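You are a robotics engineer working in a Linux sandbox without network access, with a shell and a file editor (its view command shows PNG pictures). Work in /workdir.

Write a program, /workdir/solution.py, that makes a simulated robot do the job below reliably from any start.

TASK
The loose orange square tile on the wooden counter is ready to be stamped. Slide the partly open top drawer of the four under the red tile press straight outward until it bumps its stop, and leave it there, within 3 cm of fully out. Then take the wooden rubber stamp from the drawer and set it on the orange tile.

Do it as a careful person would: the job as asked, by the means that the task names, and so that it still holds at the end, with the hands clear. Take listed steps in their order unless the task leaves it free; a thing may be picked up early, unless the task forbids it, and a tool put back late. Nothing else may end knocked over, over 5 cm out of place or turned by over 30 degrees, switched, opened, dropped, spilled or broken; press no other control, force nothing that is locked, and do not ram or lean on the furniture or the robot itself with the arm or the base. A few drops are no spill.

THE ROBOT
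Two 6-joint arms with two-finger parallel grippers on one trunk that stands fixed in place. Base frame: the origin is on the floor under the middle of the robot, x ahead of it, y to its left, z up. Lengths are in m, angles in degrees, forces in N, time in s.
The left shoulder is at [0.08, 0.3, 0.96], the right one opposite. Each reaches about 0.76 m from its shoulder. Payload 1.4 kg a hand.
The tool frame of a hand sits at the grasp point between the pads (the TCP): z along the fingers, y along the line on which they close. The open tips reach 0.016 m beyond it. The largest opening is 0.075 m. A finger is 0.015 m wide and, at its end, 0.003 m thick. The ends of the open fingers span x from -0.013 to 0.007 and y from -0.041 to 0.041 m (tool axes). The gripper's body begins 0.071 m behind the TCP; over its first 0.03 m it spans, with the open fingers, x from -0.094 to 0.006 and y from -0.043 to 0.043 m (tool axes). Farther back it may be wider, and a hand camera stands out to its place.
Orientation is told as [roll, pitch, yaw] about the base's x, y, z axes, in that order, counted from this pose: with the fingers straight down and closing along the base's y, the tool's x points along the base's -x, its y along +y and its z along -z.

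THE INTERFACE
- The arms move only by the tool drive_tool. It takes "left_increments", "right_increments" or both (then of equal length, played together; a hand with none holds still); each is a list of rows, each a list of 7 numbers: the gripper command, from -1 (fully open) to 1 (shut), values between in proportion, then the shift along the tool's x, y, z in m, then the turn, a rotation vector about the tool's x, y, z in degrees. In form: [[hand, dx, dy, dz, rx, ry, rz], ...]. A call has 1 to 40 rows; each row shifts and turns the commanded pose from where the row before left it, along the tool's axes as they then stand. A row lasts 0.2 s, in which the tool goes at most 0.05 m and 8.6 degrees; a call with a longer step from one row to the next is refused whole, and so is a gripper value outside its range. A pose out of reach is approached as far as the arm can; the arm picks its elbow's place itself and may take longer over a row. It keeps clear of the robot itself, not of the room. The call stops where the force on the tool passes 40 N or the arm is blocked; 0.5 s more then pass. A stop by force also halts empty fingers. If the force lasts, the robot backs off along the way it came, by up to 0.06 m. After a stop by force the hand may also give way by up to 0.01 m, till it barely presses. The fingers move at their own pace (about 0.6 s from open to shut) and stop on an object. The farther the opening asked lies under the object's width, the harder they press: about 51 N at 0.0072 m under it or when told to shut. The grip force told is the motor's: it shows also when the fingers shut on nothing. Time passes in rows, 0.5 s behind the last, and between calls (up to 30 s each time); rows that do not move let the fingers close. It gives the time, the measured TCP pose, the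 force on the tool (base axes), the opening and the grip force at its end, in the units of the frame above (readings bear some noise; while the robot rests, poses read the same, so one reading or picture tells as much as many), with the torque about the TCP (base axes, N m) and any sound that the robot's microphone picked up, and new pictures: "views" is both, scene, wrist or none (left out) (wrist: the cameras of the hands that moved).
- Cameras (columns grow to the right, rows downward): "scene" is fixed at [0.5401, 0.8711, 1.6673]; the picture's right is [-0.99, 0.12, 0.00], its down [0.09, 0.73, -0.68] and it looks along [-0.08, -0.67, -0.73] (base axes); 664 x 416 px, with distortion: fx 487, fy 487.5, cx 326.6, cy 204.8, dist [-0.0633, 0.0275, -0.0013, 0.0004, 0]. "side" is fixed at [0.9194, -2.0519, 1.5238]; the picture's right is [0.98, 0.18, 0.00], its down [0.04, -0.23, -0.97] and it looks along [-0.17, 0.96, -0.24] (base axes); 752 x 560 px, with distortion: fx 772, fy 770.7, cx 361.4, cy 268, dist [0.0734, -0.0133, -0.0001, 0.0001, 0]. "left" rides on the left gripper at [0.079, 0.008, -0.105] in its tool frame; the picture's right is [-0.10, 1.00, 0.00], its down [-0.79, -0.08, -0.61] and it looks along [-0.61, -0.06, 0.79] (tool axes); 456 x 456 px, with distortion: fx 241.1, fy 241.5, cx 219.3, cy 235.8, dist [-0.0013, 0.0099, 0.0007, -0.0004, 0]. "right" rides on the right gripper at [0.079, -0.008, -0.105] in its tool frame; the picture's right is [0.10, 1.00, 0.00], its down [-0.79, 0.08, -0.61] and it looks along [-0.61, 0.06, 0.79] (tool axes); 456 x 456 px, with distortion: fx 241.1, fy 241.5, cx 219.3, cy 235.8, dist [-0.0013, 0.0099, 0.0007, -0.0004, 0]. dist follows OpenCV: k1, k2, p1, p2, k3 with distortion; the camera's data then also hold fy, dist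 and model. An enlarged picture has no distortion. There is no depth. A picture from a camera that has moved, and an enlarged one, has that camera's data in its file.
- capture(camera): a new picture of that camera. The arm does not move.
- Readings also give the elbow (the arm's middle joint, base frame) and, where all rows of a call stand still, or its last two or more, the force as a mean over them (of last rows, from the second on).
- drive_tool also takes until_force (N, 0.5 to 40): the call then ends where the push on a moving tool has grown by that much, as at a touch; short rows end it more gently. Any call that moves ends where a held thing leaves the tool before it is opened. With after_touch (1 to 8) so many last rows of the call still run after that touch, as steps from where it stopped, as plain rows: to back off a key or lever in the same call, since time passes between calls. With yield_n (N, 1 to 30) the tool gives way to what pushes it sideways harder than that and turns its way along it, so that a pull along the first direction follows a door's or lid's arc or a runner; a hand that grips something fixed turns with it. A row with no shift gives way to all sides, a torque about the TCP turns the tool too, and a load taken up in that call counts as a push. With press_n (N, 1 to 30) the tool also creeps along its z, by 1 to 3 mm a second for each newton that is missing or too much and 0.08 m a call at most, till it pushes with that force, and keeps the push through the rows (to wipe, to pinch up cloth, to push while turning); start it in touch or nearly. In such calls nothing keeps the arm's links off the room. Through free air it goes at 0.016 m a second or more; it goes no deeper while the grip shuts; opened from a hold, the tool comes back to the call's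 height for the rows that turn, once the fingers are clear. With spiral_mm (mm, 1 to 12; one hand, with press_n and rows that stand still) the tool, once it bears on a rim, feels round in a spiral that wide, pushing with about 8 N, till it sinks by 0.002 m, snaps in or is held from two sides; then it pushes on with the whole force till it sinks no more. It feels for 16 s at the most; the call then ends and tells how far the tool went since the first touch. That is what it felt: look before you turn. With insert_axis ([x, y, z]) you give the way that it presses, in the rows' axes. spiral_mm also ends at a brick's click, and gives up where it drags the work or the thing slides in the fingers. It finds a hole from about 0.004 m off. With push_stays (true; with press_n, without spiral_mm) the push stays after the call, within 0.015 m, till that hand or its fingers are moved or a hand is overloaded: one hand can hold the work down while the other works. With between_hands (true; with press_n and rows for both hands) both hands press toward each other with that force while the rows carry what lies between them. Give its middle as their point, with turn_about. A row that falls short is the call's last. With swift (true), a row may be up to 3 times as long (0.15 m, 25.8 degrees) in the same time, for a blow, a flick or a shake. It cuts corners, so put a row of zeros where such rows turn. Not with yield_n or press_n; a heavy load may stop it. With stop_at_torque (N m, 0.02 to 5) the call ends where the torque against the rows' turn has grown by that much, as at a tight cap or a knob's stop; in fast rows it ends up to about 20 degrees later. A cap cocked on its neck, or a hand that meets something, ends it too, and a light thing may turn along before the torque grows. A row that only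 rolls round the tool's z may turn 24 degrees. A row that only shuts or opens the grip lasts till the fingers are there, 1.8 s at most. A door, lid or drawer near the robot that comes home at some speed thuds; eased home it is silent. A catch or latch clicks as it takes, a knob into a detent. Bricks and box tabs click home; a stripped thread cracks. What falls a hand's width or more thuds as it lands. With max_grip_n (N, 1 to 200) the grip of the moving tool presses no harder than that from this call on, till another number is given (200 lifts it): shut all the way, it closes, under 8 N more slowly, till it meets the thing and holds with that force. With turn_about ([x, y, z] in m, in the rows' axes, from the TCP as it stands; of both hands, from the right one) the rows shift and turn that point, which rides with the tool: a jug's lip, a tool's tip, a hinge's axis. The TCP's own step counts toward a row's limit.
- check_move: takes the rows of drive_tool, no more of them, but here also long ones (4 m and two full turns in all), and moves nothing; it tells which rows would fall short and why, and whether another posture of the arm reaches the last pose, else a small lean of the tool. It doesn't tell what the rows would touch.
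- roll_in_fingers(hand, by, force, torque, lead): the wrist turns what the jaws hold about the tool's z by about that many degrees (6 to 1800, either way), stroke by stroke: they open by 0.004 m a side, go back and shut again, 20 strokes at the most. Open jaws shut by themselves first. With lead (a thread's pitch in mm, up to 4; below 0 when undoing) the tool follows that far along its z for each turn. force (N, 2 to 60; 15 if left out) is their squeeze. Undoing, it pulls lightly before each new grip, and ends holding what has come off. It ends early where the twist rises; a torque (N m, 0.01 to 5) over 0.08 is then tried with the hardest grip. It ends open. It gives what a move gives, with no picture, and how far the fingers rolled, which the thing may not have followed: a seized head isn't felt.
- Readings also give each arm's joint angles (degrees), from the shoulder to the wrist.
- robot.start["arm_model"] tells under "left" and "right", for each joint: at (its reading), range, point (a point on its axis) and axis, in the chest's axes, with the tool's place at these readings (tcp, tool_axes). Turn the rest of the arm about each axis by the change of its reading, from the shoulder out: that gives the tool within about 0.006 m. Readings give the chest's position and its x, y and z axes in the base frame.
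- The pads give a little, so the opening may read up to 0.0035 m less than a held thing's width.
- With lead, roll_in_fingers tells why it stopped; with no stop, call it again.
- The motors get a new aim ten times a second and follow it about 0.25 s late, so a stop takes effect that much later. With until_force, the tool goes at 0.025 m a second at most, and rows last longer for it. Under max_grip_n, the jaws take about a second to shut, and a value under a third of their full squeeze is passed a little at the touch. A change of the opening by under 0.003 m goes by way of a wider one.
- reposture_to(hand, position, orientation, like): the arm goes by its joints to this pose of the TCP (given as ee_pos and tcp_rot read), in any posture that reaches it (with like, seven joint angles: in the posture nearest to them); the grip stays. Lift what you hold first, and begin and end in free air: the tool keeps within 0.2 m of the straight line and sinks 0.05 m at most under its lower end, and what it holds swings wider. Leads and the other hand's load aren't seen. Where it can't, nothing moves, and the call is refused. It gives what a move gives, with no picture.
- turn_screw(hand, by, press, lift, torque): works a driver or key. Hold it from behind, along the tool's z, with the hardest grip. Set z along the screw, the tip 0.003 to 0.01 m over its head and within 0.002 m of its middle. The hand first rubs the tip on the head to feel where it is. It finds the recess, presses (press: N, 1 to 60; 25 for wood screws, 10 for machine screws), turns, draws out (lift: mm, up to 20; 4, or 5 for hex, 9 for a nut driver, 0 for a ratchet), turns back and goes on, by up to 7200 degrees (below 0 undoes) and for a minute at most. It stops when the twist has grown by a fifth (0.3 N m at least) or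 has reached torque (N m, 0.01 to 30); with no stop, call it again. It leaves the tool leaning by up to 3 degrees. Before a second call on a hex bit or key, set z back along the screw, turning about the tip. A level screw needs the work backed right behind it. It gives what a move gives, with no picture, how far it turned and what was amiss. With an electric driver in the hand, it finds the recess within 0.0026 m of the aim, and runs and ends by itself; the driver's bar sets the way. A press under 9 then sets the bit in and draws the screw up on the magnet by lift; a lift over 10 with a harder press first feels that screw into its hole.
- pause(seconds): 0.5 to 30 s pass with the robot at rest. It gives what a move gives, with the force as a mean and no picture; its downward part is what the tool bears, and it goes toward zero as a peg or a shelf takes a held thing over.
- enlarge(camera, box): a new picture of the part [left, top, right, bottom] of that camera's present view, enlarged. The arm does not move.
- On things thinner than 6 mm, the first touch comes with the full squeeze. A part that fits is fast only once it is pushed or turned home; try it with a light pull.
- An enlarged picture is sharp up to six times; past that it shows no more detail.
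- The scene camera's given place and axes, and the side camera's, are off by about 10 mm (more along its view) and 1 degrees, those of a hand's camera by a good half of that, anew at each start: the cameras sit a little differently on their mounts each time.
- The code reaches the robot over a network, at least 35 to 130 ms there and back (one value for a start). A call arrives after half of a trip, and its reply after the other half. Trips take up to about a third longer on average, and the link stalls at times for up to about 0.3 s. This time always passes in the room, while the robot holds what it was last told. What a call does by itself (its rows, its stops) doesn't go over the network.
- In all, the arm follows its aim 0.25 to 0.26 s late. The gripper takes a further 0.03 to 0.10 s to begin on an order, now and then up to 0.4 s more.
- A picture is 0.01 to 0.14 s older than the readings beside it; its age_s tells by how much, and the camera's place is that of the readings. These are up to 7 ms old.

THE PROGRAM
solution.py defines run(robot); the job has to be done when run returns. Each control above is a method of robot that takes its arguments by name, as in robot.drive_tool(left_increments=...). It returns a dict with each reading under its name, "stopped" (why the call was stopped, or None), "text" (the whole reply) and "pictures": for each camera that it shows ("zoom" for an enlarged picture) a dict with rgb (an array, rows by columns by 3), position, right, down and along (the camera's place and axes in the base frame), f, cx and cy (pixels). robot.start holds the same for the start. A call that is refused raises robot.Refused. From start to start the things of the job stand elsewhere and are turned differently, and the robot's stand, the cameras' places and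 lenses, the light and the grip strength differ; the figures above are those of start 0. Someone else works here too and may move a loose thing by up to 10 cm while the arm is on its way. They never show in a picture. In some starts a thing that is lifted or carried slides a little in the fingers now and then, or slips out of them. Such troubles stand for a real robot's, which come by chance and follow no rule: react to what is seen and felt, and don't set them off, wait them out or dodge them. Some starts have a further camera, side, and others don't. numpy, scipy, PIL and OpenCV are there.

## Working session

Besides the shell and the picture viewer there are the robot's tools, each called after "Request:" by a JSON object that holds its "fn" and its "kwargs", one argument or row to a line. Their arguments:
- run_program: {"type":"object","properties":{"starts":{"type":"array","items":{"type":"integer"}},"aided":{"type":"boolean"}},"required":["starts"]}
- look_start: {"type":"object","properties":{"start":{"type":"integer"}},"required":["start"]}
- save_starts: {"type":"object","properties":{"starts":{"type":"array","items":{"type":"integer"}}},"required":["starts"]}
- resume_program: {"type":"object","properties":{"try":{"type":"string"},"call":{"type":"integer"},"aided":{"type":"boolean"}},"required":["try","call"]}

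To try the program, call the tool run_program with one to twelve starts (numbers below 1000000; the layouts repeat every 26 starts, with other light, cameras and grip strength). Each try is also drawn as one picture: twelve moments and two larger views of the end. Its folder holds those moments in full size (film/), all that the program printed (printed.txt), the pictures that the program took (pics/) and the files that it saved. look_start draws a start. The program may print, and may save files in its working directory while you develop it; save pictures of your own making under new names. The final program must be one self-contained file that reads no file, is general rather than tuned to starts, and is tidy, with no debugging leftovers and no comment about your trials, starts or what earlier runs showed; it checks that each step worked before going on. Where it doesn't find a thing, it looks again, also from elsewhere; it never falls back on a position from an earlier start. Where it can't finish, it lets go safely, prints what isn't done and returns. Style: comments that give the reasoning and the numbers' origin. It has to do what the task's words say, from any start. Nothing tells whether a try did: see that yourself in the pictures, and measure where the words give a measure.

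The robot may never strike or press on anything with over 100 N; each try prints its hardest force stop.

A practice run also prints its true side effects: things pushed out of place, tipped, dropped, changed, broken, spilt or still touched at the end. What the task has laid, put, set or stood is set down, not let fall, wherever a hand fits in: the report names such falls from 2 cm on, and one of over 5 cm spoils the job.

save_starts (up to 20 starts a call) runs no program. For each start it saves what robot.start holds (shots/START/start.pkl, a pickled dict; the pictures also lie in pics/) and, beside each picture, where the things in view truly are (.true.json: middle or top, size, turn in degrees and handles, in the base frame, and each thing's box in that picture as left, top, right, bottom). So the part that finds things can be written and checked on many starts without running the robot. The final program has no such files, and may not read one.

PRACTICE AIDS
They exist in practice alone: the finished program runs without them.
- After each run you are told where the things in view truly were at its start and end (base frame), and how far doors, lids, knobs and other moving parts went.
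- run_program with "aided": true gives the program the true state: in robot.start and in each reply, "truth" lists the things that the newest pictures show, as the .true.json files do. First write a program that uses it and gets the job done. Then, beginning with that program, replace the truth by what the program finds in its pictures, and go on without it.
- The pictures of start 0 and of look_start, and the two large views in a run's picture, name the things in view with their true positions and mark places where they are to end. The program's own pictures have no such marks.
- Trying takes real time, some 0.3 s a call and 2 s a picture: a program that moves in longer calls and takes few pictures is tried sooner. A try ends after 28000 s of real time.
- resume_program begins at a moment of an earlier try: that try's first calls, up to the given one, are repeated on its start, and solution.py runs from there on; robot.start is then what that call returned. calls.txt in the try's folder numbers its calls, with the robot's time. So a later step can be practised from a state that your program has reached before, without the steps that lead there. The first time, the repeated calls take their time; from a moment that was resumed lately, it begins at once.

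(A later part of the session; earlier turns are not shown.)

View /tmp/m335.png

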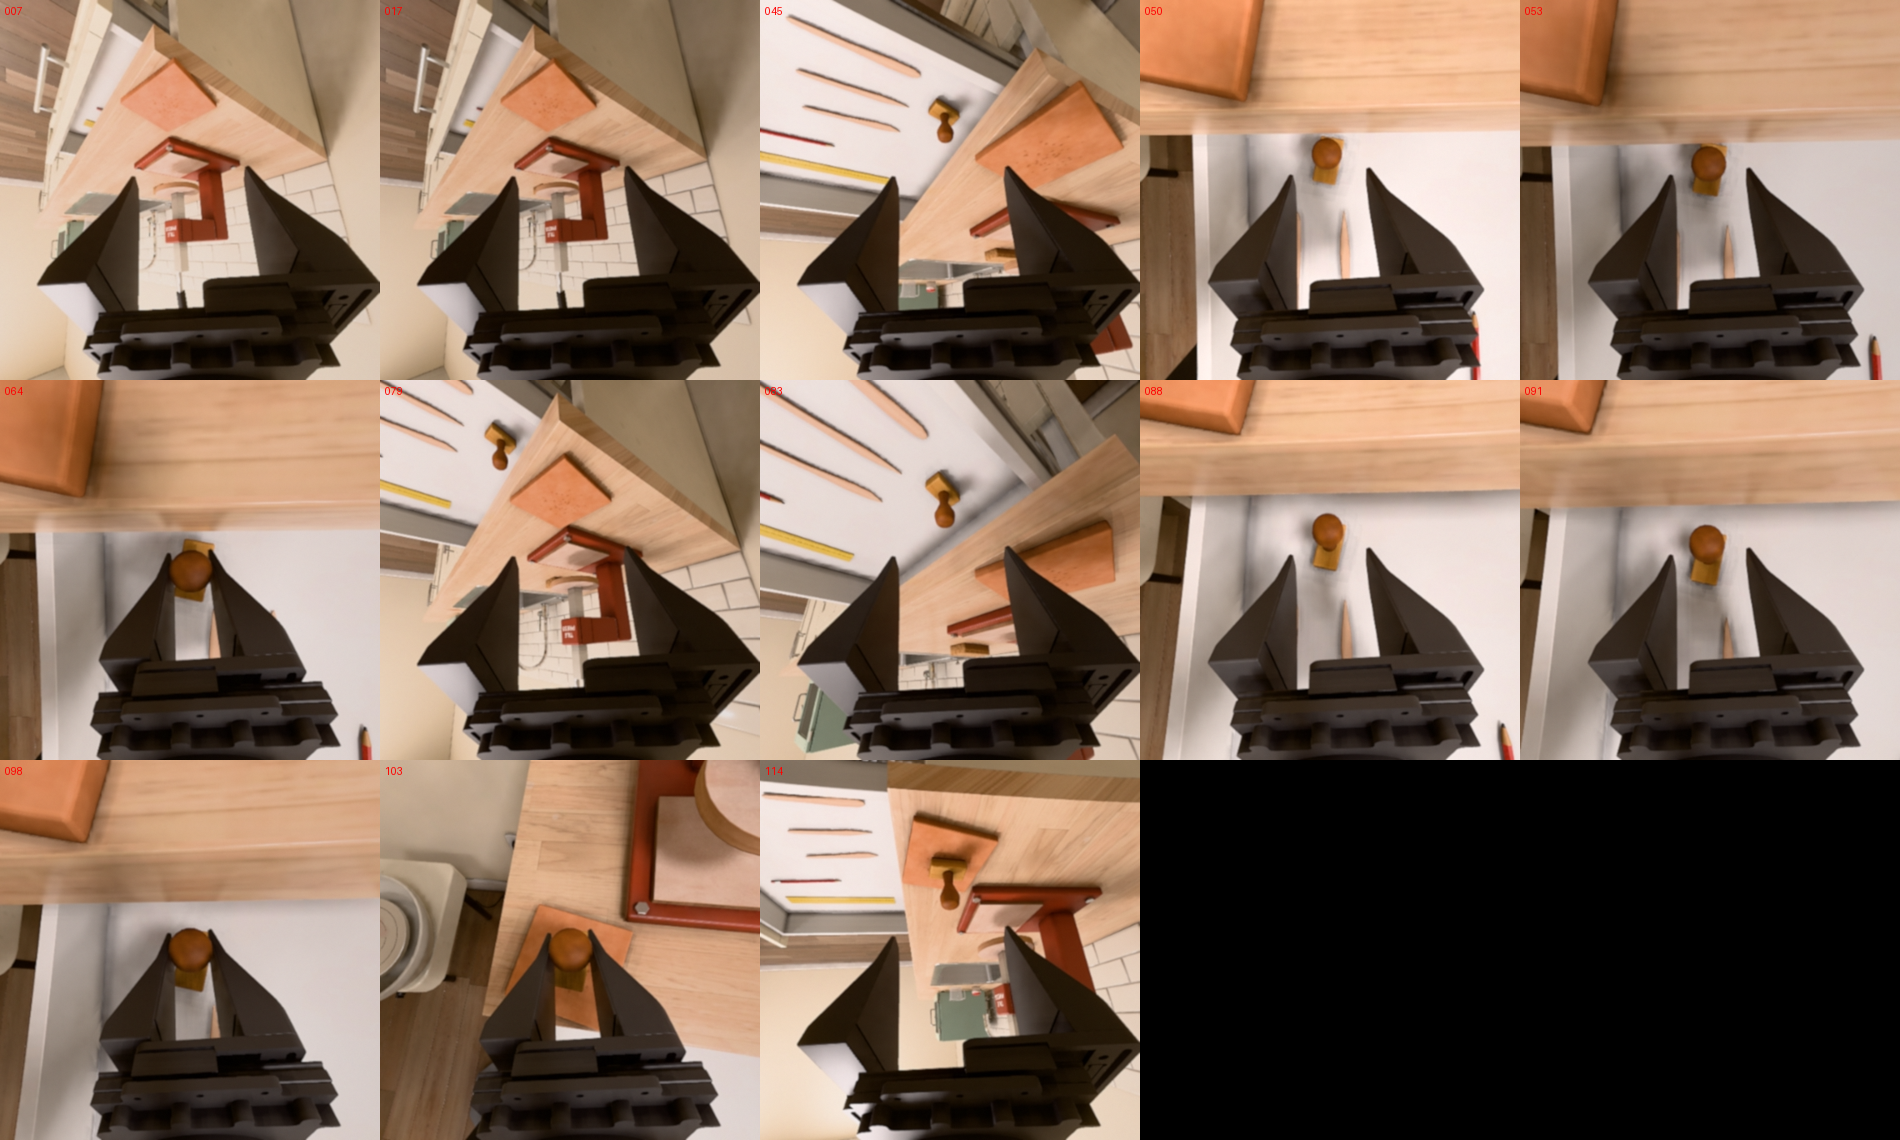

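```bash
cd /workdir && sed -n 1,230p solution.py
```

```text
"""Pull the top drawer under the tile press out to its stop and set its stamp on the orange tile.

Everything is found with the two hand cameras. Each picture is matched to the edges of the
furniture, whose shape is known but whose place is not. That gives the hand's true pose, and from
these poses both arms are calibrated as the job goes on, because their readings are off by
degrees. The right hand pulls the drawer. The left hand, on the tile's side, moves the stamp, with
a grip that is searched for, since the stamp may stand right under the edge of the counter.

Poses are (position, axes) in the furniture's frame unless a comment says otherwise: the origin is
on the floor under the middle of the shut top drawer's handle, x points into the cabinet, y to the
left and z up. Lengths are in metres.
"""
from contextlib import suppress
from itertools import product

import cv2
import numpy as np
from scipy.ndimage import binary_fill_holes, map_coordinates
from scipy.optimize import least_squares, minimize
from scipy.spatial import ConvexHull
from scipy.spatial.transform import Rotation
from scipy.special import expit

INWARD, LEFT, UP = np.eye(3)


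class Unfinished(Exception):
    """A step can't be done; the message says why."""


# ---------------------------------------------------------------------------------------- geometry

def turn(vector):
    """Rotation matrices for rotation vectors (radians)."""
    return Rotation.from_rotvec(vector).as_matrix()


def turn_of(axes):
    return Rotation.from_matrix(axes).as_rotvec()


def about(axis, angles):
    return turn(np.multiply.outer(angles, axis))


def rotate(axes, vectors):
    return (axes @ vectors[..., None])[..., 0]


def length(vectors):
    return np.linalg.norm(vectors, axis=-1)


def unit(vectors):
    return vectors / length(vectors)[..., None]


def grid(*values):
    """All combinations of the values, one to a row."""
    return np.stack(np.meshgrid(*values, indexing='ij'), -1).reshape(-1, len(values))


def steps(limit, step):
    return np.arange(-limit, limit + step / 2, step)


def pointing(azimuth, dip, roll=0):
    """Tool axes for fingers that point this way (degrees); at roll 0 the camera hangs beneath."""
    angles = np.stack(np.broadcast_arrays(azimuth, np.subtract(dip, 90), np.negative(roll)), -1)
    return Rotation.from_euler('ZYZ', angles, degrees=True).as_matrix() @ np.diag([-1, 1, -1])


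def hidden(eye, points, boxes):
    """Which points a box hides. Boxes are shrunk by 2 mm, so as not to hide their own edges."""
    sight = points - eye
    sight = np.where(np.abs(sight) < 1e-9, 1e-9, sight)[:, None]
    low, high = (boxes[..., 0] + 0.002 - eye) / sight, (boxes[..., 1] - 0.002 - eye) / sight
    enter, leave = np.minimum(low, high).max(-1), np.maximum(low, high).min(-1)
    return ((enter < leave) & (leave > 0) & (enter < 1)).any(1)


def box_distance(points, box):
    """Distance of points from a box, negative inside it."""
    box = np.asarray(box, points.dtype)
    x, y, z = (np.maximum(low - points[..., i], points[..., i] - high)
               for i, (low, high) in enumerate(box))
    outside = np.sqrt(np.maximum(x, 0) ** 2 + np.maximum(y, 0) ** 2 + np.maximum(z, 0) ** 2)
    return outside + np.minimum(np.maximum(np.maximum(x, y), z), 0)


# ---------------------------------------------------------------------------- shapes of the things
# All sizes were measured in pictures from the hand cameras, to about a millimetre. A box is given
# by its ranges in x, y and z; the top drawer's parts are given as they stand when it is shut.

COUNTER_Z, FLOOR_Z, HANDLE_Z = 0.91, 0.759, 0.796       # counter top, drawer floor, top handle
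TRAVEL = 0.475                                          # the runners' length from shut to the stop
FACE_X, HALF_WIDTH = 0.0396, 0.2573                     # the drawer fronts
TILE_SIDE, TILE_Z = 0.11, COUNTER_Z + 0.011

COUNTER = ((-0.0014, 0.62), (-1.5, 0.2806), (0.8715, COUNTER_Z))
PRESS_BASE = ((0.1226, 0.3792), (-0.0347, 0.132), (COUNTER_Z, 0.9248))
PRESS_HEAD = ((0.1723, 0.3433), (0.0272, 0.0804), (1.0776, 1.1281))
PRESS_COLUMN = ((0.303, 0.3433), (0.0272, 0.0804), (0.9248, 1.0776))
DRAWER_FRONT = ((FACE_X, 0.0568), (-HALF_WIDTH, HALF_WIDTH), (0.7282, 0.8674))
FIXED_BOXES = np.array([
    COUNTER, PRESS_BASE, PRESS_HEAD, PRESS_COLUMN,
    ((FACE_X, 0.62), (-1.5, 0.2792), (0.1645, 0.7282)),                 # below the top drawer
    ((FACE_X, 0.62), (-1.5, -HALF_WIDTH), (0.7282, 0.8715)),            # to its right
    ((0.0568, 0.62), (HALF_WIDTH, 0.2792), (0.7282, 0.8715))])          # to its left
DRAWER_BOXES = np.array([
    DRAWER_FRONT,
    ((0.0568, 0.54), (0.2154, 0.2279), (0.745, 0.8374)),                # side walls
    ((0.0568, 0.54), (-0.2279, -0.2154), (0.745, 0.8374)),
    ((0.54, 0.554), (-0.2279, 0.2279), (0.745, 0.8374)),                # back wall
    ((0.0568, 0.54), (-0.2279, 0.2279), (0.745, FLOOR_Z))])
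# The press's red parts, with room for the error of a camera's pose.
RED_PARTS = np.add([PRESS_BASE, PRESS_HEAD, PRESS_COLUMN], [-0.008, 0.008])
# Round parts of the press and the tile on its base, boxed generously; only for keeping clear.
PRESS_PARTS = np.array([
    ((0.13, 0.37), (-0.03, 0.127), (COUNTER_Z, 0.94)),
    ((0.14, 0.26), (-0.008, 0.112), (0.98, 1.005)),
    ((0.168, 0.4), (-0.02, 0.082), (COUNTER_Z, 1.4))])


def line(x, y, z):
    """The two ends of an edge along the one coordinate that is given as a range."""
    return np.array([np.broadcast_to(value, 2) for value in (x, y, z)]).T


def panel(x, y, z):
    return [line(x, side, z) for side in y] + [line(x, y, level) for level in z]


def box_edges(x, y, z):
    return panel(x[0], y, z) + panel(x[1], y, z) + [line(x, a, b) for a in y for b in z]


FIXED_EDGES = np.array([
    *(line(-0.0014, (-0.7, 0.2806), z) for z in COUNTER[2]),
    *(line(COUNTER[0], 0.2806, z) for z in COUNTER[2]),
    line(-0.0014, 0.2806, COUNTER[2]),
    *(line(FACE_X, y, (0.1645, 0.7282)) for y in (0.2792, HALF_WIDTH, -0.2593, -0.633)),
    # The three lower drawers: seams, sunk panels and handles; then the door beside them.
    *(line(FACE_X, (-HALF_WIDTH, HALF_WIDTH), z) for z in (0.5818, 0.4488, 0.1645)),
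    *panel(FACE_X, (-0.2217, 0.2217), (0.4829, 0.5483)),
    *panel(FACE_X, (-0.1983, 0.1983), (0.2307, 0.385)),
    *(line(0, (-0.104, 0.104), z) for z in (0.6537, 0.5121, 0.411)),
    *panel(FACE_X, (-0.559, -0.3286), (0.2425, 0.6577)),
    *box_edges(*PRESS_BASE), *box_edges(*PRESS_HEAD),
    *(line(x, y, PRESS_COLUMN[2]) for x, y in product(*PRESS_COLUMN[:2]))])
DRAWER_EDGES = np.array([
    *box_edges(*DRAWER_FRONT),
    *panel(FACE_X, (-0.2217, 0.2217), (0.7662, 0.8313)),
    line(0, (-0.104, 0.104), HANDLE_Z),
    *(line((0.0568, 0.54), y, 0.8374) for y in (0.2154, 0.2279, -0.2154, -0.2279)),
    *(line((0.0568, 0.54), y, FLOOR_Z) for y in (0.2154, -0.2154)),
    *panel(0.54, (-0.2154, 0.2154), (FLOOR_Z, 0.8374))])


def furniture_boxes(opening):
    return np.vstack([FIXED_BOXES, DRAWER_BOXES - opening * INWARD[:, None]])


def furniture_edges(opening):
    return np.vstack([FIXED_EDGES, DRAWER_EDGES - opening * INWARD])


def turned_part(*rings):
    """Points on a turned piece of wood, from (height, radius) pairs."""
    angles = np.linspace(0, 2 * np.pi, 20, endpoint=False)
    return np.array([(r * np.cos(a), r * np.sin(a), z) for z, r in rings for a in angles])


# The stamp, from the middle of its foot: a block with a pear-shaped knob, widest at KNOB. The block
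# is 0.05 by 0.028; its bevels and the dark rubber make it look a little smaller.
KNOB, KNOB_RADIUS = 0.056 * UP, 0.013
STAMP_BLOCK = grid([-0.024, 0.024], [-0.012, 0.012], [0.003, 0.017])
STAMP_NECK = turned_part((0.017, 0.0075), (0.036, 0.005))
STAMP_HEAD = turned_part((0.036, 0.005), (KNOB[2], KNOB_RADIUS), (0.0675, 0.0105), (0.071, 0))
STAMP_POINTS = np.vstack([grid([-0.025, 0.025], [-0.014, 0.014], [0, 0.017]), STAMP_HEAD[20:60:5]])
# It can rest on its foot, on a long side, or on a short end with the knob sunk by 17 degrees.
STAMP_RESTS = (np.eye(3), about(INWARD, np.radians(90)), about(LEFT, np.radians(107)))


def stamp_points(stamp):
    return stamp[0] + STAMP_POINTS @ stamp[1].T


# A finger's outline as its camera sees it (tool axes, y counted outward from the pad).
FINGER_OUTLINE = np.array([
    (-0.04, 0, -0.0284), (-0.03, 0, -0.0163), (-0.018, 0, 0.0024), (-0.011, 0, 0.0104),
    (-0.004, 0, 0.016), (0.005, 0.0015, 0.016), (0.006, 0.0028, 0.01), (0.006, 0.0063, -0.01),
    (0.006, 0.0142, -0.03)])


def wire(corners, spacing):
    """Points along the edges and face diagonals of the convex body with these corners."""
    corners = np.array(corners, float)
    pairs = {tuple(sorted((face[i], face[i - 1])))
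             for face in ConvexHull(corners).simplices for i in range(3)}
    points = np.vstack([
        np.linspace(corners[a], corners[b], int(length(corners[a] - corners[b]) / spacing) + 2)
        for a, b in sorted(pairs)])
    return points[np.unique(np.round(points / 0.005), axis=0, return_index=True)[1]]


# For keeping clear, a finger is three convex pieces between these cross-sections.
FINGER_TIP = [(0.005, 0, 0.016), (0.005, 0.002, 0.016), (-0.005, 0.001, 0.016)]
FINGER_WAIST = [(-0.025, 0, -0.008), (-0.025, 0.004, -0.008), (0.006, 0.006, -0.01),
                (0.006, 0, -0.01)]
FINGER_SHOULDER = [(-0.045, 0, -0.033), (-0.045, 0.012, -0.033), (-0.045, 0.022, -0.05),
                   (0.006, 0.022, -0.05), (0.006, 0, -0.05)]
FINGER = np.vstack([
    wire(FINGER_TIP + FINGER_WAIST, 0.012), wire(FINGER_WAIST + FINGER_SHOULDER, 0.012),
    wire([*FINGER_SHOULDER, *grid([-0.088], [0, 0.022], [-0.05, -0.066])], 0.02)])
PALM = wire(grid([-0.094, 0.006], [-0.046, 0.046], [-0.06, -0.09]), 0.02)
# Balls (x, y, z, radius) for the gripper's motor, the camera's rod and the camera.
HAND_BALLS = np.array([*((-0.044, 0, z, 0.032) for z in np.arange(-0.2, -0.09, 0.02)),
                       *((x, 0, -0.12, 0.007) for x in np.arange(-0.01, 0.08, 0.015)),
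                       (0.087, 0, -0.115, 0.021)])


def both_fingers(points, width):
    one = points + width / 2 * LEFT
    return np.stack([one * [1, -1, 1], one])


# ---------------------------------------------------------------------------------------- pictures

def sample(image, pixels):
```

```bash
cd /workdir && sed -n 778,1213p solution.py
```

```text
class Arm:
    """One arm with its calibration. Until the furniture is found, poses are in the base frame."""

    def __init__(self, robot, hand):
        self.robot, self.hand = robot, hand
        self.chain = Chain(robot.start, hand)
        self.sightings = []                     # (joint readings, true position, true axes)
        self.misled = False                     # the newest sighting is at odds with the others
        self.set_errors(np.zeros(3), np.zeros(12))
        self.cast = None
        self.load = None                        # the stamp's pose in the tool frame while it is held
        self.grip = -1.0
        self.leaning = np.zeros(6)              # the way each joint last moved
        self.read(robot.start)
        picture = robot.start['pictures'][hand]
        self.first_view = View(picture, self.width)
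        tool = Rotation.from_euler('xyz', robot.start[f'{hand}_tcp_rot'], degrees=True).as_matrix()
        tool = tool @ np.diag([-1, 1, -1])
        self.mount = np.subtract(picture['position'], robot.start[f'{hand}_ee_pos']) @ tool
        self.mount_axes = turn(turn_of(
            tool.T @ np.c_[picture['right'], picture['down'], picture['along']]))

    def read(self, reply):
        self.joints = np.radians(reply[f'{self.hand}_joint angles'])[JOINTS]
        self.width = reply[f'{self.hand}_width']

    def set_errors(self, stand, errors):
        """stand is the robot's x, y and yaw before the furniture; errors are as in USUAL_ERRORS."""
        self.errors = errors
        self.offsets, self.twist = errors[:6], turn(errors[6:9])
        self.base_axes, self.base = about(UP, stand[2]), np.r_[stand[:2], 0] + errors[9:]

    def pose(self, joints=None):
        """Where the tool truly is at these readings, or now."""
        joints = self.joints if joints is None else joints
        position, axes, _ = self.chain.forward(joints + self.offsets)
        return position @ self.base_axes.T + self.base, self.base_axes @ axes @ self.twist

    def load_pose(self):
        position, axes = self.pose()
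        return position + axes @ self.load[0], axes @ self.load[1]

    def solve(self, position, axes):
        """The readings at which the tool truly has this pose."""
        return self.chain.inverse((position - self.base) @ self.base_axes,
                                  self.base_axes.T @ axes @ self.twist.T) - self.offsets

    def bearing(self, point):
        """The azimuth (degrees) in which a point lies from the shoulder."""
        x, y, _ = point - self.base - self.base_axes @ self.chain.points[1]
        return np.degrees(np.arctan2(y, x))

    def clearance(self, joints, boxes, width=FULL_WIDTH, load=None):
        """For each row of joints, the least distance of forearm, hand and load from the boxes."""
        fingers = both_fingers(FINGER, width).reshape(-1, 3)
        points = [fingers, PALM] + ([stamp_points(load)] if load else [])
        points = np.vstack([*points, HAND_BALLS[:, :3]])
        radii = np.r_[np.zeros(len(points) - len(HAND_BALLS)), HAND_BALLS[:, 3], [0.042] * 5]
        radii[:len(fingers)][fingers[:, 2] > -0.005] = -0.007      # the tips have to get close
        gaps = []
        for part in np.array_split(joints, len(joints) // 500 + 1):
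            position, axes = self.pose(part)
            places = self.chain.forward(part + self.offsets)[2] @ self.base_axes.T + self.base
            # The forearm, and the wrist's motor, which stands out beyond its joint.
            wrist = position + axes @ (self.chain.tool.T @ (self.chain.wrist - self.chain.tcp))
            links = np.stack([*np.linspace(places[:, 2], places[:, 3], 4),
                              1.5 * places[:, 4] - 0.5 * wrist], 1)
            body = np.hstack([position[:, None] + points @ axes.transpose(0, 2, 1), links])
            body = body.astype(np.float32)
            gaps.append(np.min([(box_distance(body, box) - radii).min(1) for box in boxes], 0))
        return np.concatenate(gaps)

    def drive(self, rows, **options):
        """Play rows of (shift, turn in degrees). Returns why they were stopped, or None."""
        rows = [[self.grip, *map(float, row)] for row in rows]
        for first in range(0, len(rows), 40):
            reply = self.robot.drive_tool(**{f'{self.hand}_increments': rows[first:first + 40]},
                                          views='none', **options)
            self.read(reply)
            if reply['stopped']:
                return reply['stopped']
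        return None

    def follow(self, path, step=0.035):
        """Move through rows of joints, easing in and out, by at most step a row.

        The increments are counted from where the arm is and not from its last command, so that
        each move takes out the error which the one before has left.
        """
        path = np.vstack([self.joints, np.clip(path, self.chain.low, self.chain.high)])
        changes = np.diff(path, axis=0)
        knots = np.r_[0, np.cumsum(length(changes) + 1e-9)]
        for count in range(2, 400):
            marks = knots[-1] * (1 - np.cos(np.linspace(0, np.pi, count + 1))) / 2
            joints = np.array([np.interp(marks, knots, column) for column in path.T]).T
            position, axes, _ = self.chain.forward(joints)
            swings = length(turn_of(axes[1:] @ axes[:-1].transpose(0, 2, 1)))
            # Turns count on a lever of a third of a metre for the tool, a quarter for a joint.
            if max(length(np.diff(position, axis=0)).max(), swings.max() / 3,
                   np.abs(np.diff(joints, axis=0)).max() / 4) < step:
                break
        # The lead changes sides within 0.15 degrees of a joint's turning back.
        leanings = [self.leaning]
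        for change in np.diff(joints, axis=0):
            leanings.append(np.clip(leanings[-1] + np.clip(change / 0.0013, -1, 1), -1, 1))
        position, axes, _ = self.chain.forward(joints + LAG * np.array(leanings))
        inverse = axes[:-1].transpose(0, 2, 1)
        self.leaning = leanings[-1]
        return self.drive(np.c_[rotate(inverse, np.diff(position, axis=0)),
                                np.degrees(turn_of(inverse @ axes[1:]))])

    def straight(self, position, axes, start=None):
        """Rows of joints, a centimetre or so apart, on the straight way to a pose."""
        start = start or self.pose()
        swing = turn_of(axes @ start[1].T)
        count = int(max(length(position - start[0]) / 0.012, length(swing) / 0.06)) + 1
        shares = np.arange(1, count + 1)[:, None] / count
        return self.solve(start[0] + shares * (position - start[0]), turn(shares * swing) @ start[1])

    def settle(self, position, axes, tolerance, step=0.012):
        """Go straight to a pose nearby and correct until the tool is within tolerance of it."""
        for _ in range(6):
            stopped = self.follow(self.straight(position, axes), step)
            if stopped or length(self.pose()[0] - position) < tolerance:
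                return stopped
        return None

    def slide(self, shift, step, **options):
        """Shift the tool in equal rows with no lead, as the calls that work by force expect."""
        count, before = int(length(shift) / step) + 1, self.joints
        stopped = self.drive([[*(shift @ self.pose()[1] / count), 0, 0, 0]] * count, **options)
        self.leaning = np.clip(self.leaning + (self.joints - before) / 0.0013, -1, 1)
        return stopped

    def touch_down(self):
        """Creep straight down till the hand bears on something with 3 N more than its friction."""
        before = self.joints
        # 2 s at 16 mm a second or more cover the hover height.
        self.drive(np.zeros((10, 6)), press_n=3, insert_axis=list(map(float, -self.pose()[1][2])))
        self.leaning = np.clip(self.leaning + (self.joints - before) / 0.0013, -1, 1)

    def open_to(self, width):
        """Set the fingers' opening; at 0 they shut with their full force."""
        self.grip = 1 - 2 * width / FULL_WIDTH
        self.drive(np.zeros((3, 6)))

    def picture(self):
        """What the hand's camera shows, with the camera's pose as the calibration expects it."""
        # After a move the hand sways by up to 3 degrees for a second, which no reading shows.
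        self.read(self.robot.pause(seconds=0.5))
        view = View(self.robot.capture(camera=self.hand)['pictures'][self.hand], self.width)
        position, axes = self.pose()
        view.eye, view.axes = position + axes @ self.mount, axes @ self.mount_axes
        return view


def calibrate(arms, stand):
    """Fit the robot's stand and the arms' errors to the sightings. Returns the stand."""
    def misfit(x):
        misses = [x[3:] / np.tile(USUAL_ERRORS, len(arms))]
        for arm, errors in zip(arms, x[3:].reshape(len(arms), -1)):
            arm.set_errors(x[:3], errors)
            if arm.sightings:
                joints, positions, axes = map(np.array, zip(*arm.sightings))
                position, turned = arm.pose(joints)
                # Sightings agree with such a model to about 2 mm and 0.25 degrees.
                misses += [(position - positions).ravel() / 0.002,
                           turn_of(turned @ axes.transpose(0, 2, 1)).ravel() / 0.0044]
        return np.concatenate(misses)

    x = least_squares(misfit, np.concatenate([stand, *(arm.errors for arm in arms)]),
                      loss='soft_l1', f_scale=2, x_scale=0.01, max_nfev=12).x
    misfit(x)
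    # What is left over at the newest sighting is taken out too: the next move starts there.
    for arm in arms:
        if arm.sightings:
            joints, position, axes = arm.sightings[-1]
            shift, twist = position - arm.pose(joints)[0], arm.pose(joints)[1].T @ axes
            arm.base, arm.twist = arm.base + shift, arm.twist @ twist
            arm.misled = length(shift) > 0.015 or length(turn_of(twist)) > np.radians(2)
    return x[:3]


# ---------------------------------------------------------------------------------------- planning

PINCH = np.array([-0.003, 0, 0.004])    # the middle of the pads, in the tool frame
KNOB_WIDTH = 0.05       # fingers this far apart pass the knob by 12 mm and stay slim
BAR_WIDTH = 0.056       # and this far apart they pass the handle, but not the one below
STAND_OFF = 0.06        # a grip is approached, and left, along the fingers over this distance
HOVER = 0.03            # the stamp is carried this high over the tile
LEAST_GAP = 0.006       # twice the calibrated arm's usual error at rest
AMPLE_GAP = 0.025       # and twice what it trails by on its way
SPINS = about(UP, np.radians(np.arange(0, 360, 5)))


def obstacles(opening, tile):
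    boxes = [*furniture_boxes(opening), *PRESS_PARTS]
    if tile:
        half = TILE_SIDE / 2 * np.abs(tile[1][0]).sum()
        boxes.append([*(tile[0][:2, None] + [-half, half]), (COUNTER_Z, TILE_Z)])
    return np.array(boxes)


def between(*stops):
    """Rows of joints at most 3 degrees apart through these rows."""
    return np.vstack([np.linspace(a, b, int(np.abs(b - a).max() / 0.05) + 2)
                      for a, b in zip(stops, stops[1:])])


def plan_route(arm, goal, boxes):
    """A clear way in the joints to goal: direct if that will do, else by one or two stops."""
    def gaps(path):
        return arm.clearance(path, boxes, arm.width, arm.load)

    needed = min(AMPLE_GAP, gaps(np.array([arm.joints, goal])).min() - 0.003)
    position, axes = arm.pose()
    back = arm.solve(position - 0.05 * axes[:, 2] + 0.03 * UP, axes)
    chance = np.random.default_rng(0)
    detours = (arm.joints + goal) / 2 + chance.normal(0, 0.3, (300, 6)) * chance.random((300, 1))
    detours = detours[(arm.chain.margin(detours) > 2)]
    detours = detours[gaps(detours) > 0.04]
    detours = detours[np.argsort(length(detours - arm.joints) + length(detours - goal))][:40]
    for stops in [[], [back], *([*first, stop] for stop in detours for first in ([], [back]))]:
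        path = np.clip(between(arm.joints, *stops, goal), arm.chain.low, arm.chain.high)
        if gaps(path).min() > needed:
            return path
    return None


def viewpoints(arm, target, boxes):
    """Rows of joints from which the camera sees target, the best first, each well apart."""
    azimuth, dip, distance = grid(steps(75, 15), np.arange(35, 86, 10), [0.24, 0.3, 0.36, 0.44]).T
    axes = pointing(arm.bearing(target) + azimuth, dip)
    # The part of the picture that the fingers leave free is centred 15 degrees off the tool's z.
    sight = axes @ [-np.sin(np.radians(15)), 0, np.cos(np.radians(15))]
    eyes = target - distance[:, None] * sight
    joints = arm.solve(eyes - axes @ arm.mount, axes)
    usable = (arm.chain.margin(joints) > 4) & ~hidden(target + 0.01 * UP, eyes, boxes)
    usable[usable] = arm.clearance(joints[usable], boxes, arm.width, arm.load) > 0.04
    cost = np.abs(azimuth) / 30 + np.abs(dip - 65) / 15 + np.abs(distance - 0.3) / 0.06
    # The stamp's knob can't be told from the press behind it.
    knob = target + 0.035 * UP
    cost += 3 * hidden(knob, 2 * knob - eyes, RED_PARTS + [-0.007, 0.007])
    while usable.any():
        best = np.where(usable, cost, np.inf).argmin()
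        yield joints[best]
        usable &= length(eyes - eyes[best]) > 0.13


def plan_pull(arm, opening, boxes):
    """The tool's axes and the place along the bar that keep the whole pull well in reach.

    The fingers close across the bar. Returns them with the bar's y, or None.
    """
    dip, skew, roll, y = grid(np.arange(15, 41, 5), steps(20, 10), [90, -90], steps(0.04, 0.02)).T
    axes = pointing(0, dip, roll) @ about(LEFT, np.radians(skew))
    stroke = np.linspace(opening - 0.01, TRAVEL + 0.02, 6)[:, None, None]
    bar = np.c_[0 * y, y, 0 * y + HANDLE_Z] - stroke * INWARD
    joints = arm.solve((bar - axes @ PINCH).reshape(-1, 3), np.tile(axes, (len(stroke), 1, 1)))
    joints = joints.reshape(len(stroke), -1, 6)
    margin = arm.chain.margin(joints).min(0)
    margin[np.abs(np.diff(joints, axis=0)).max((0, 2)) > 1.5] = -1      # a joint would wrap round
    usable = (margin > 3) & (arm.clearance(joints[1], boxes[:len(FIXED_BOXES)], BAR_WIDTH) > 0.02)
    if not usable.any():
        return None
    merit = np.minimum(margin, 20) - 0.2 * np.abs(skew) - 0.1 * np.abs(dip - 25) - 50 * np.abs(y)
    best = np.where(usable, merit, -np.inf).argmax()
    return axes[best], y[best]


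def knob_grip(stamp, axes):
    """Where the tool, with these axes, holds the stamp by the widest part of its knob."""
    return stamp[0] + stamp[1] @ KNOB - axes @ PINCH


def gripped(stamp, position, axes):
    """The stamp's pose in the tool frame once the fingers have shut on its knob.

    The pads turn the pear-shaped knob till it is at most 20 degrees askew between them.
    """
    knob, stamp_axes = (stamp[0] + stamp[1] @ KNOB - position) @ axes, axes.T @ stamp[1]
    slant = np.degrees(np.arcsin(stamp_axes[1, 2]))
    excess = np.radians(slant - np.clip(slant, -20, 20))
    stamp_axes = about(unit(np.cross(LEFT, stamp_axes[:, 2])), excess) @ stamp_axes
    return knob - stamp_axes @ KNOB, stamp_axes


def lifted(position, axes):
    """The stamp leaves the way the hand came, which is known to be clear, and a little higher."""
    return position - 0.03 * axes[:, 2] + 0.008 * UP, axes


def holding(load, foot, stamp_axes):
    """The tool's pose that gives the held stamp this pose."""
    axes = stamp_axes @ load[1].T
    return foot - axes @ load[0], axes


def upright(stamp_axes):
    return stamp_axes[2, 2] > 0.9


def standing_places(arm, tile):
    """The stamp upright in the tile's middle or, for an arm at full stretch, nearer the robot.

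    A place is where the stamp's foot goes, with all the axes that the stamp may have there. It
    stays wholly on the tile up to 26 mm from the middle.
    """
    away = about(UP, np.radians(arm.bearing(tile[0]))) @ INWARD
    return [(tile[0] - shift * away, SPINS) for shift in (0, 0.012, 0.022)]


def turning_places(arm, stamp, tile):
    """Places for a lying stamp from which it is easier to stand up, the best first.

    The hand has to come from the knob's end for that, so the knob should point out of the drawer
    or, on the tile, at the arm. Later places turn it only part of the way.
    """
    foot, axes = stamp
    if upright(axes):
        return []
    toward_arm = about(UP, np.radians(arm.bearing(tile[0]))) @ -INWARD
    spots = [(tile[0] - 0.02 * toward_arm, toward_arm)]
    if foot[2] < COUNTER_Z:
        # 0.1 m before the counter's edge the hand has room to turn.
        spots.insert(0, (np.array([-0.1, 0, FLOOR_Z]), -INWARD))
    turned, height, places = SPINS @ axes, -(STAMP_POINTS @ axes[2]).min(), []
    for limit, (spot, way) in product((20, 45, 70, 95, 120), spots):
        askew = np.degrees(np.abs(angle_about(UP, turned[..., 2], way)))
        if askew[0] > limit + 15 or (limit == 20 and length(foot - spot) > 0.05):
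            places.append((spot + height * UP, turned[askew < limit]))
    return places


def plan_set_down(arm, start, load, place, boxes):
    """The stamp's axes with which it can be set down in this place and left, the best first."""
    position, axes = holding(load, *place)
    joints = [arm.solve(position + shift, axes)
              for shift in (0, HOVER * UP, -STAND_OFF * axes[..., 2])]
    margin = np.min([arm.chain.margin(one) for one in joints], 0)
    usable = np.flatnonzero((margin > 2) & (axes[:, 2, 2] < -0.3))
    if not len(usable):
        return []
    gap = np.min([arm.clearance(one[usable], boxes, KNOB_WIDTH) for one in joints], 0)
    merit = 500 * np.minimum(gap, 0.03) + np.minimum(margin[usable], 10)
    merit -= 4 * length(joints[1][usable] - start)
    order = np.argsort(-merit)
    return list(place[1][usable[order][gap[order] > LEAST_GAP]])


def plan_carry(arm, start, load, place, boxes):
    """A way from the joints start to just over the place, or None.

    The stamp comes out from under the counter first, then rises, and crosses the counter low. So
    it is never far over the drawer or the counter, and never over the floor.
    """
    position, axes = arm.pose(start)
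    foot, stamp_axes, spot = position + axes @ load[0], axes @ load[1], place[0]
    at_start = min(AMPLE_GAP, arm.clearance(start[None], boxes, 2 * KNOB_RADIUS, load)[0] - 0.003)

    def room(path):
        """The least gap, or 0 if too small. A tight start is made allowance for over 0.08 m."""
        gaps = arm.clearance(path, boxes, 2 * KNOB_RADIUS, load)
        near = length(arm.pose(path)[0] - position) < 0.08
        if gaps.min() < min(2 * LEAST_GAP, at_start):
            return 0
        return (gaps + near * (AMPLE_GAP - at_start)).min()

    best = 0, None
    for goal_axes in plan_set_down(arm, start, load, place, boxes)[:6]:
        hover = holding(load, spot + HOVER * UP, goal_axes)
        swing = turn_of(goal_axes @ stamp_axes.T)
        for out, share, extra in grid([0.07, 0.11, 0.15], [0.6, 0.2, 1], [0, 0.03]):
            front = np.r_[min(foot[0], -out) if foot[2] < COUNTER_Z - 0.04 else foot[0], foot[1:]]
            above = np.r_[front[:2], max(spot[2] + HOVER, foot[2]) + extra]
            if foot[2] < spot[2] - 0.05:
                above[1] += share * (np.clip(spot[1], -0.16, 0.16) - foot[1])
            stops = [holding(load, front, stamp_axes),
                     holding(load, above, turn(share * swing) @ stamp_axes), hover]
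            stops = np.clip([arm.solve(*stop) for stop in stops],
                            arm.chain.low + 0.02, arm.chain.high - 0.02)
            path = between(start, *stops)
            # The stamp isn't tipped, nor the arm stretched, by much more than it has to be.
            tilt = np.arccos(np.clip((arm.pose(path)[1] @ load[1])[:, 2] @ goal_axes[2], -1, 1))
            if tilt.max() < tilt[0] + 0.4 and stops[:, 2].min() > min(STRETCHED, start[2] - 0.01):
                best = max(best, (room(path), path), key=lambda one: one[0])
            if best[0] > AMPLE_GAP:
                return best[1]
    return best[1]


def knob_grips(arm, stamp, boxes):
    """Tool axes with which the knob can be approached and gripped, the best first.

    The gripper's body stands out 94 mm on one side and the camera 100 mm on the other. Under the
    counter's edge that often leaves only grips with the camera on top and the fingers closing on
    a slant, so all directions are tried.
    """
    axes = pointing(*grid(np.arange(0, 360, 5), np.arange(20, 86, 5), np.arange(0, 360, 7.5)).T)
    slant = np.degrees(np.arcsin(np.minimum(np.abs(axes[..., 1] @ stamp[1][:, 2]), 1)))
    # On a steeper slant the fingers push the stamp round, which only a lying one may be.
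    usable = slant < (35 if upright(stamp[1]) else 55)
    axes, slant = axes[usable], slant[usable]
    position = knob_grip(stamp, axes)
    joints = [arm.solve(position - back * axes[..., 2], axes) for back in (0, STAND_OFF)]
    margin = np.min([arm.chain.margin(one) for one in joints], 0)
    usable = np.flatnonzero((margin > 2) & (length(joints[0] - joints[1]) < 1.5))
    if not len(usable):
        return []
    gap = np.min([arm.clearance(one[usable], boxes, KNOB_WIDTH) for one in joints], 0)
    # A millimetre of room, up to 22, is worth as much as 2.5 degrees less slant.
    merit = 1000 * np.minimum(gap, 0.022) + 0.5 * np.minimum(margin[usable], 10) - 0.4 * slant[usable]
    order = np.argsort(-merit)
    return axes[usable[order][gap[order] > LEAST_GAP]]


def plan_grip(arm, stamp, places, boxes):
    """The first of the places that the stamp can be brought to, and the best tool axes for that."""
    grips = {}
    for axes in knob_grips(arm, stamp, boxes):
        # Grips that differ only by a turn about the knob are all set down the same way.
        grips.setdefault(tuple(np.round(20 * stamp[1][:, 2] @ axes)), axes)
    for place, axes in product(places, grips.values()):
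        position = knob_grip(stamp, axes)
        load = gripped(stamp, position, axes)
        if plan_carry(arm, arm.solve(*lifted(position, axes)), load, place, boxes) is not None:
            return place, axes
    raise Unfinished('the stamp is out of reach')

# ----------------------------------------------------------------------------------------- the job

CLEAR_FIT = 0.33        # edges that lie right have a mean strength of 0.45 or more, others 0.2
SMALL_TURNS = turn(grid(*[steps(0.04, 0.01)] * 3))
LARGE_TURNS = turn(grid(*[steps(0.16, 0.027)] * 3))      # an uncalibrated hand can be 7 degrees off
```

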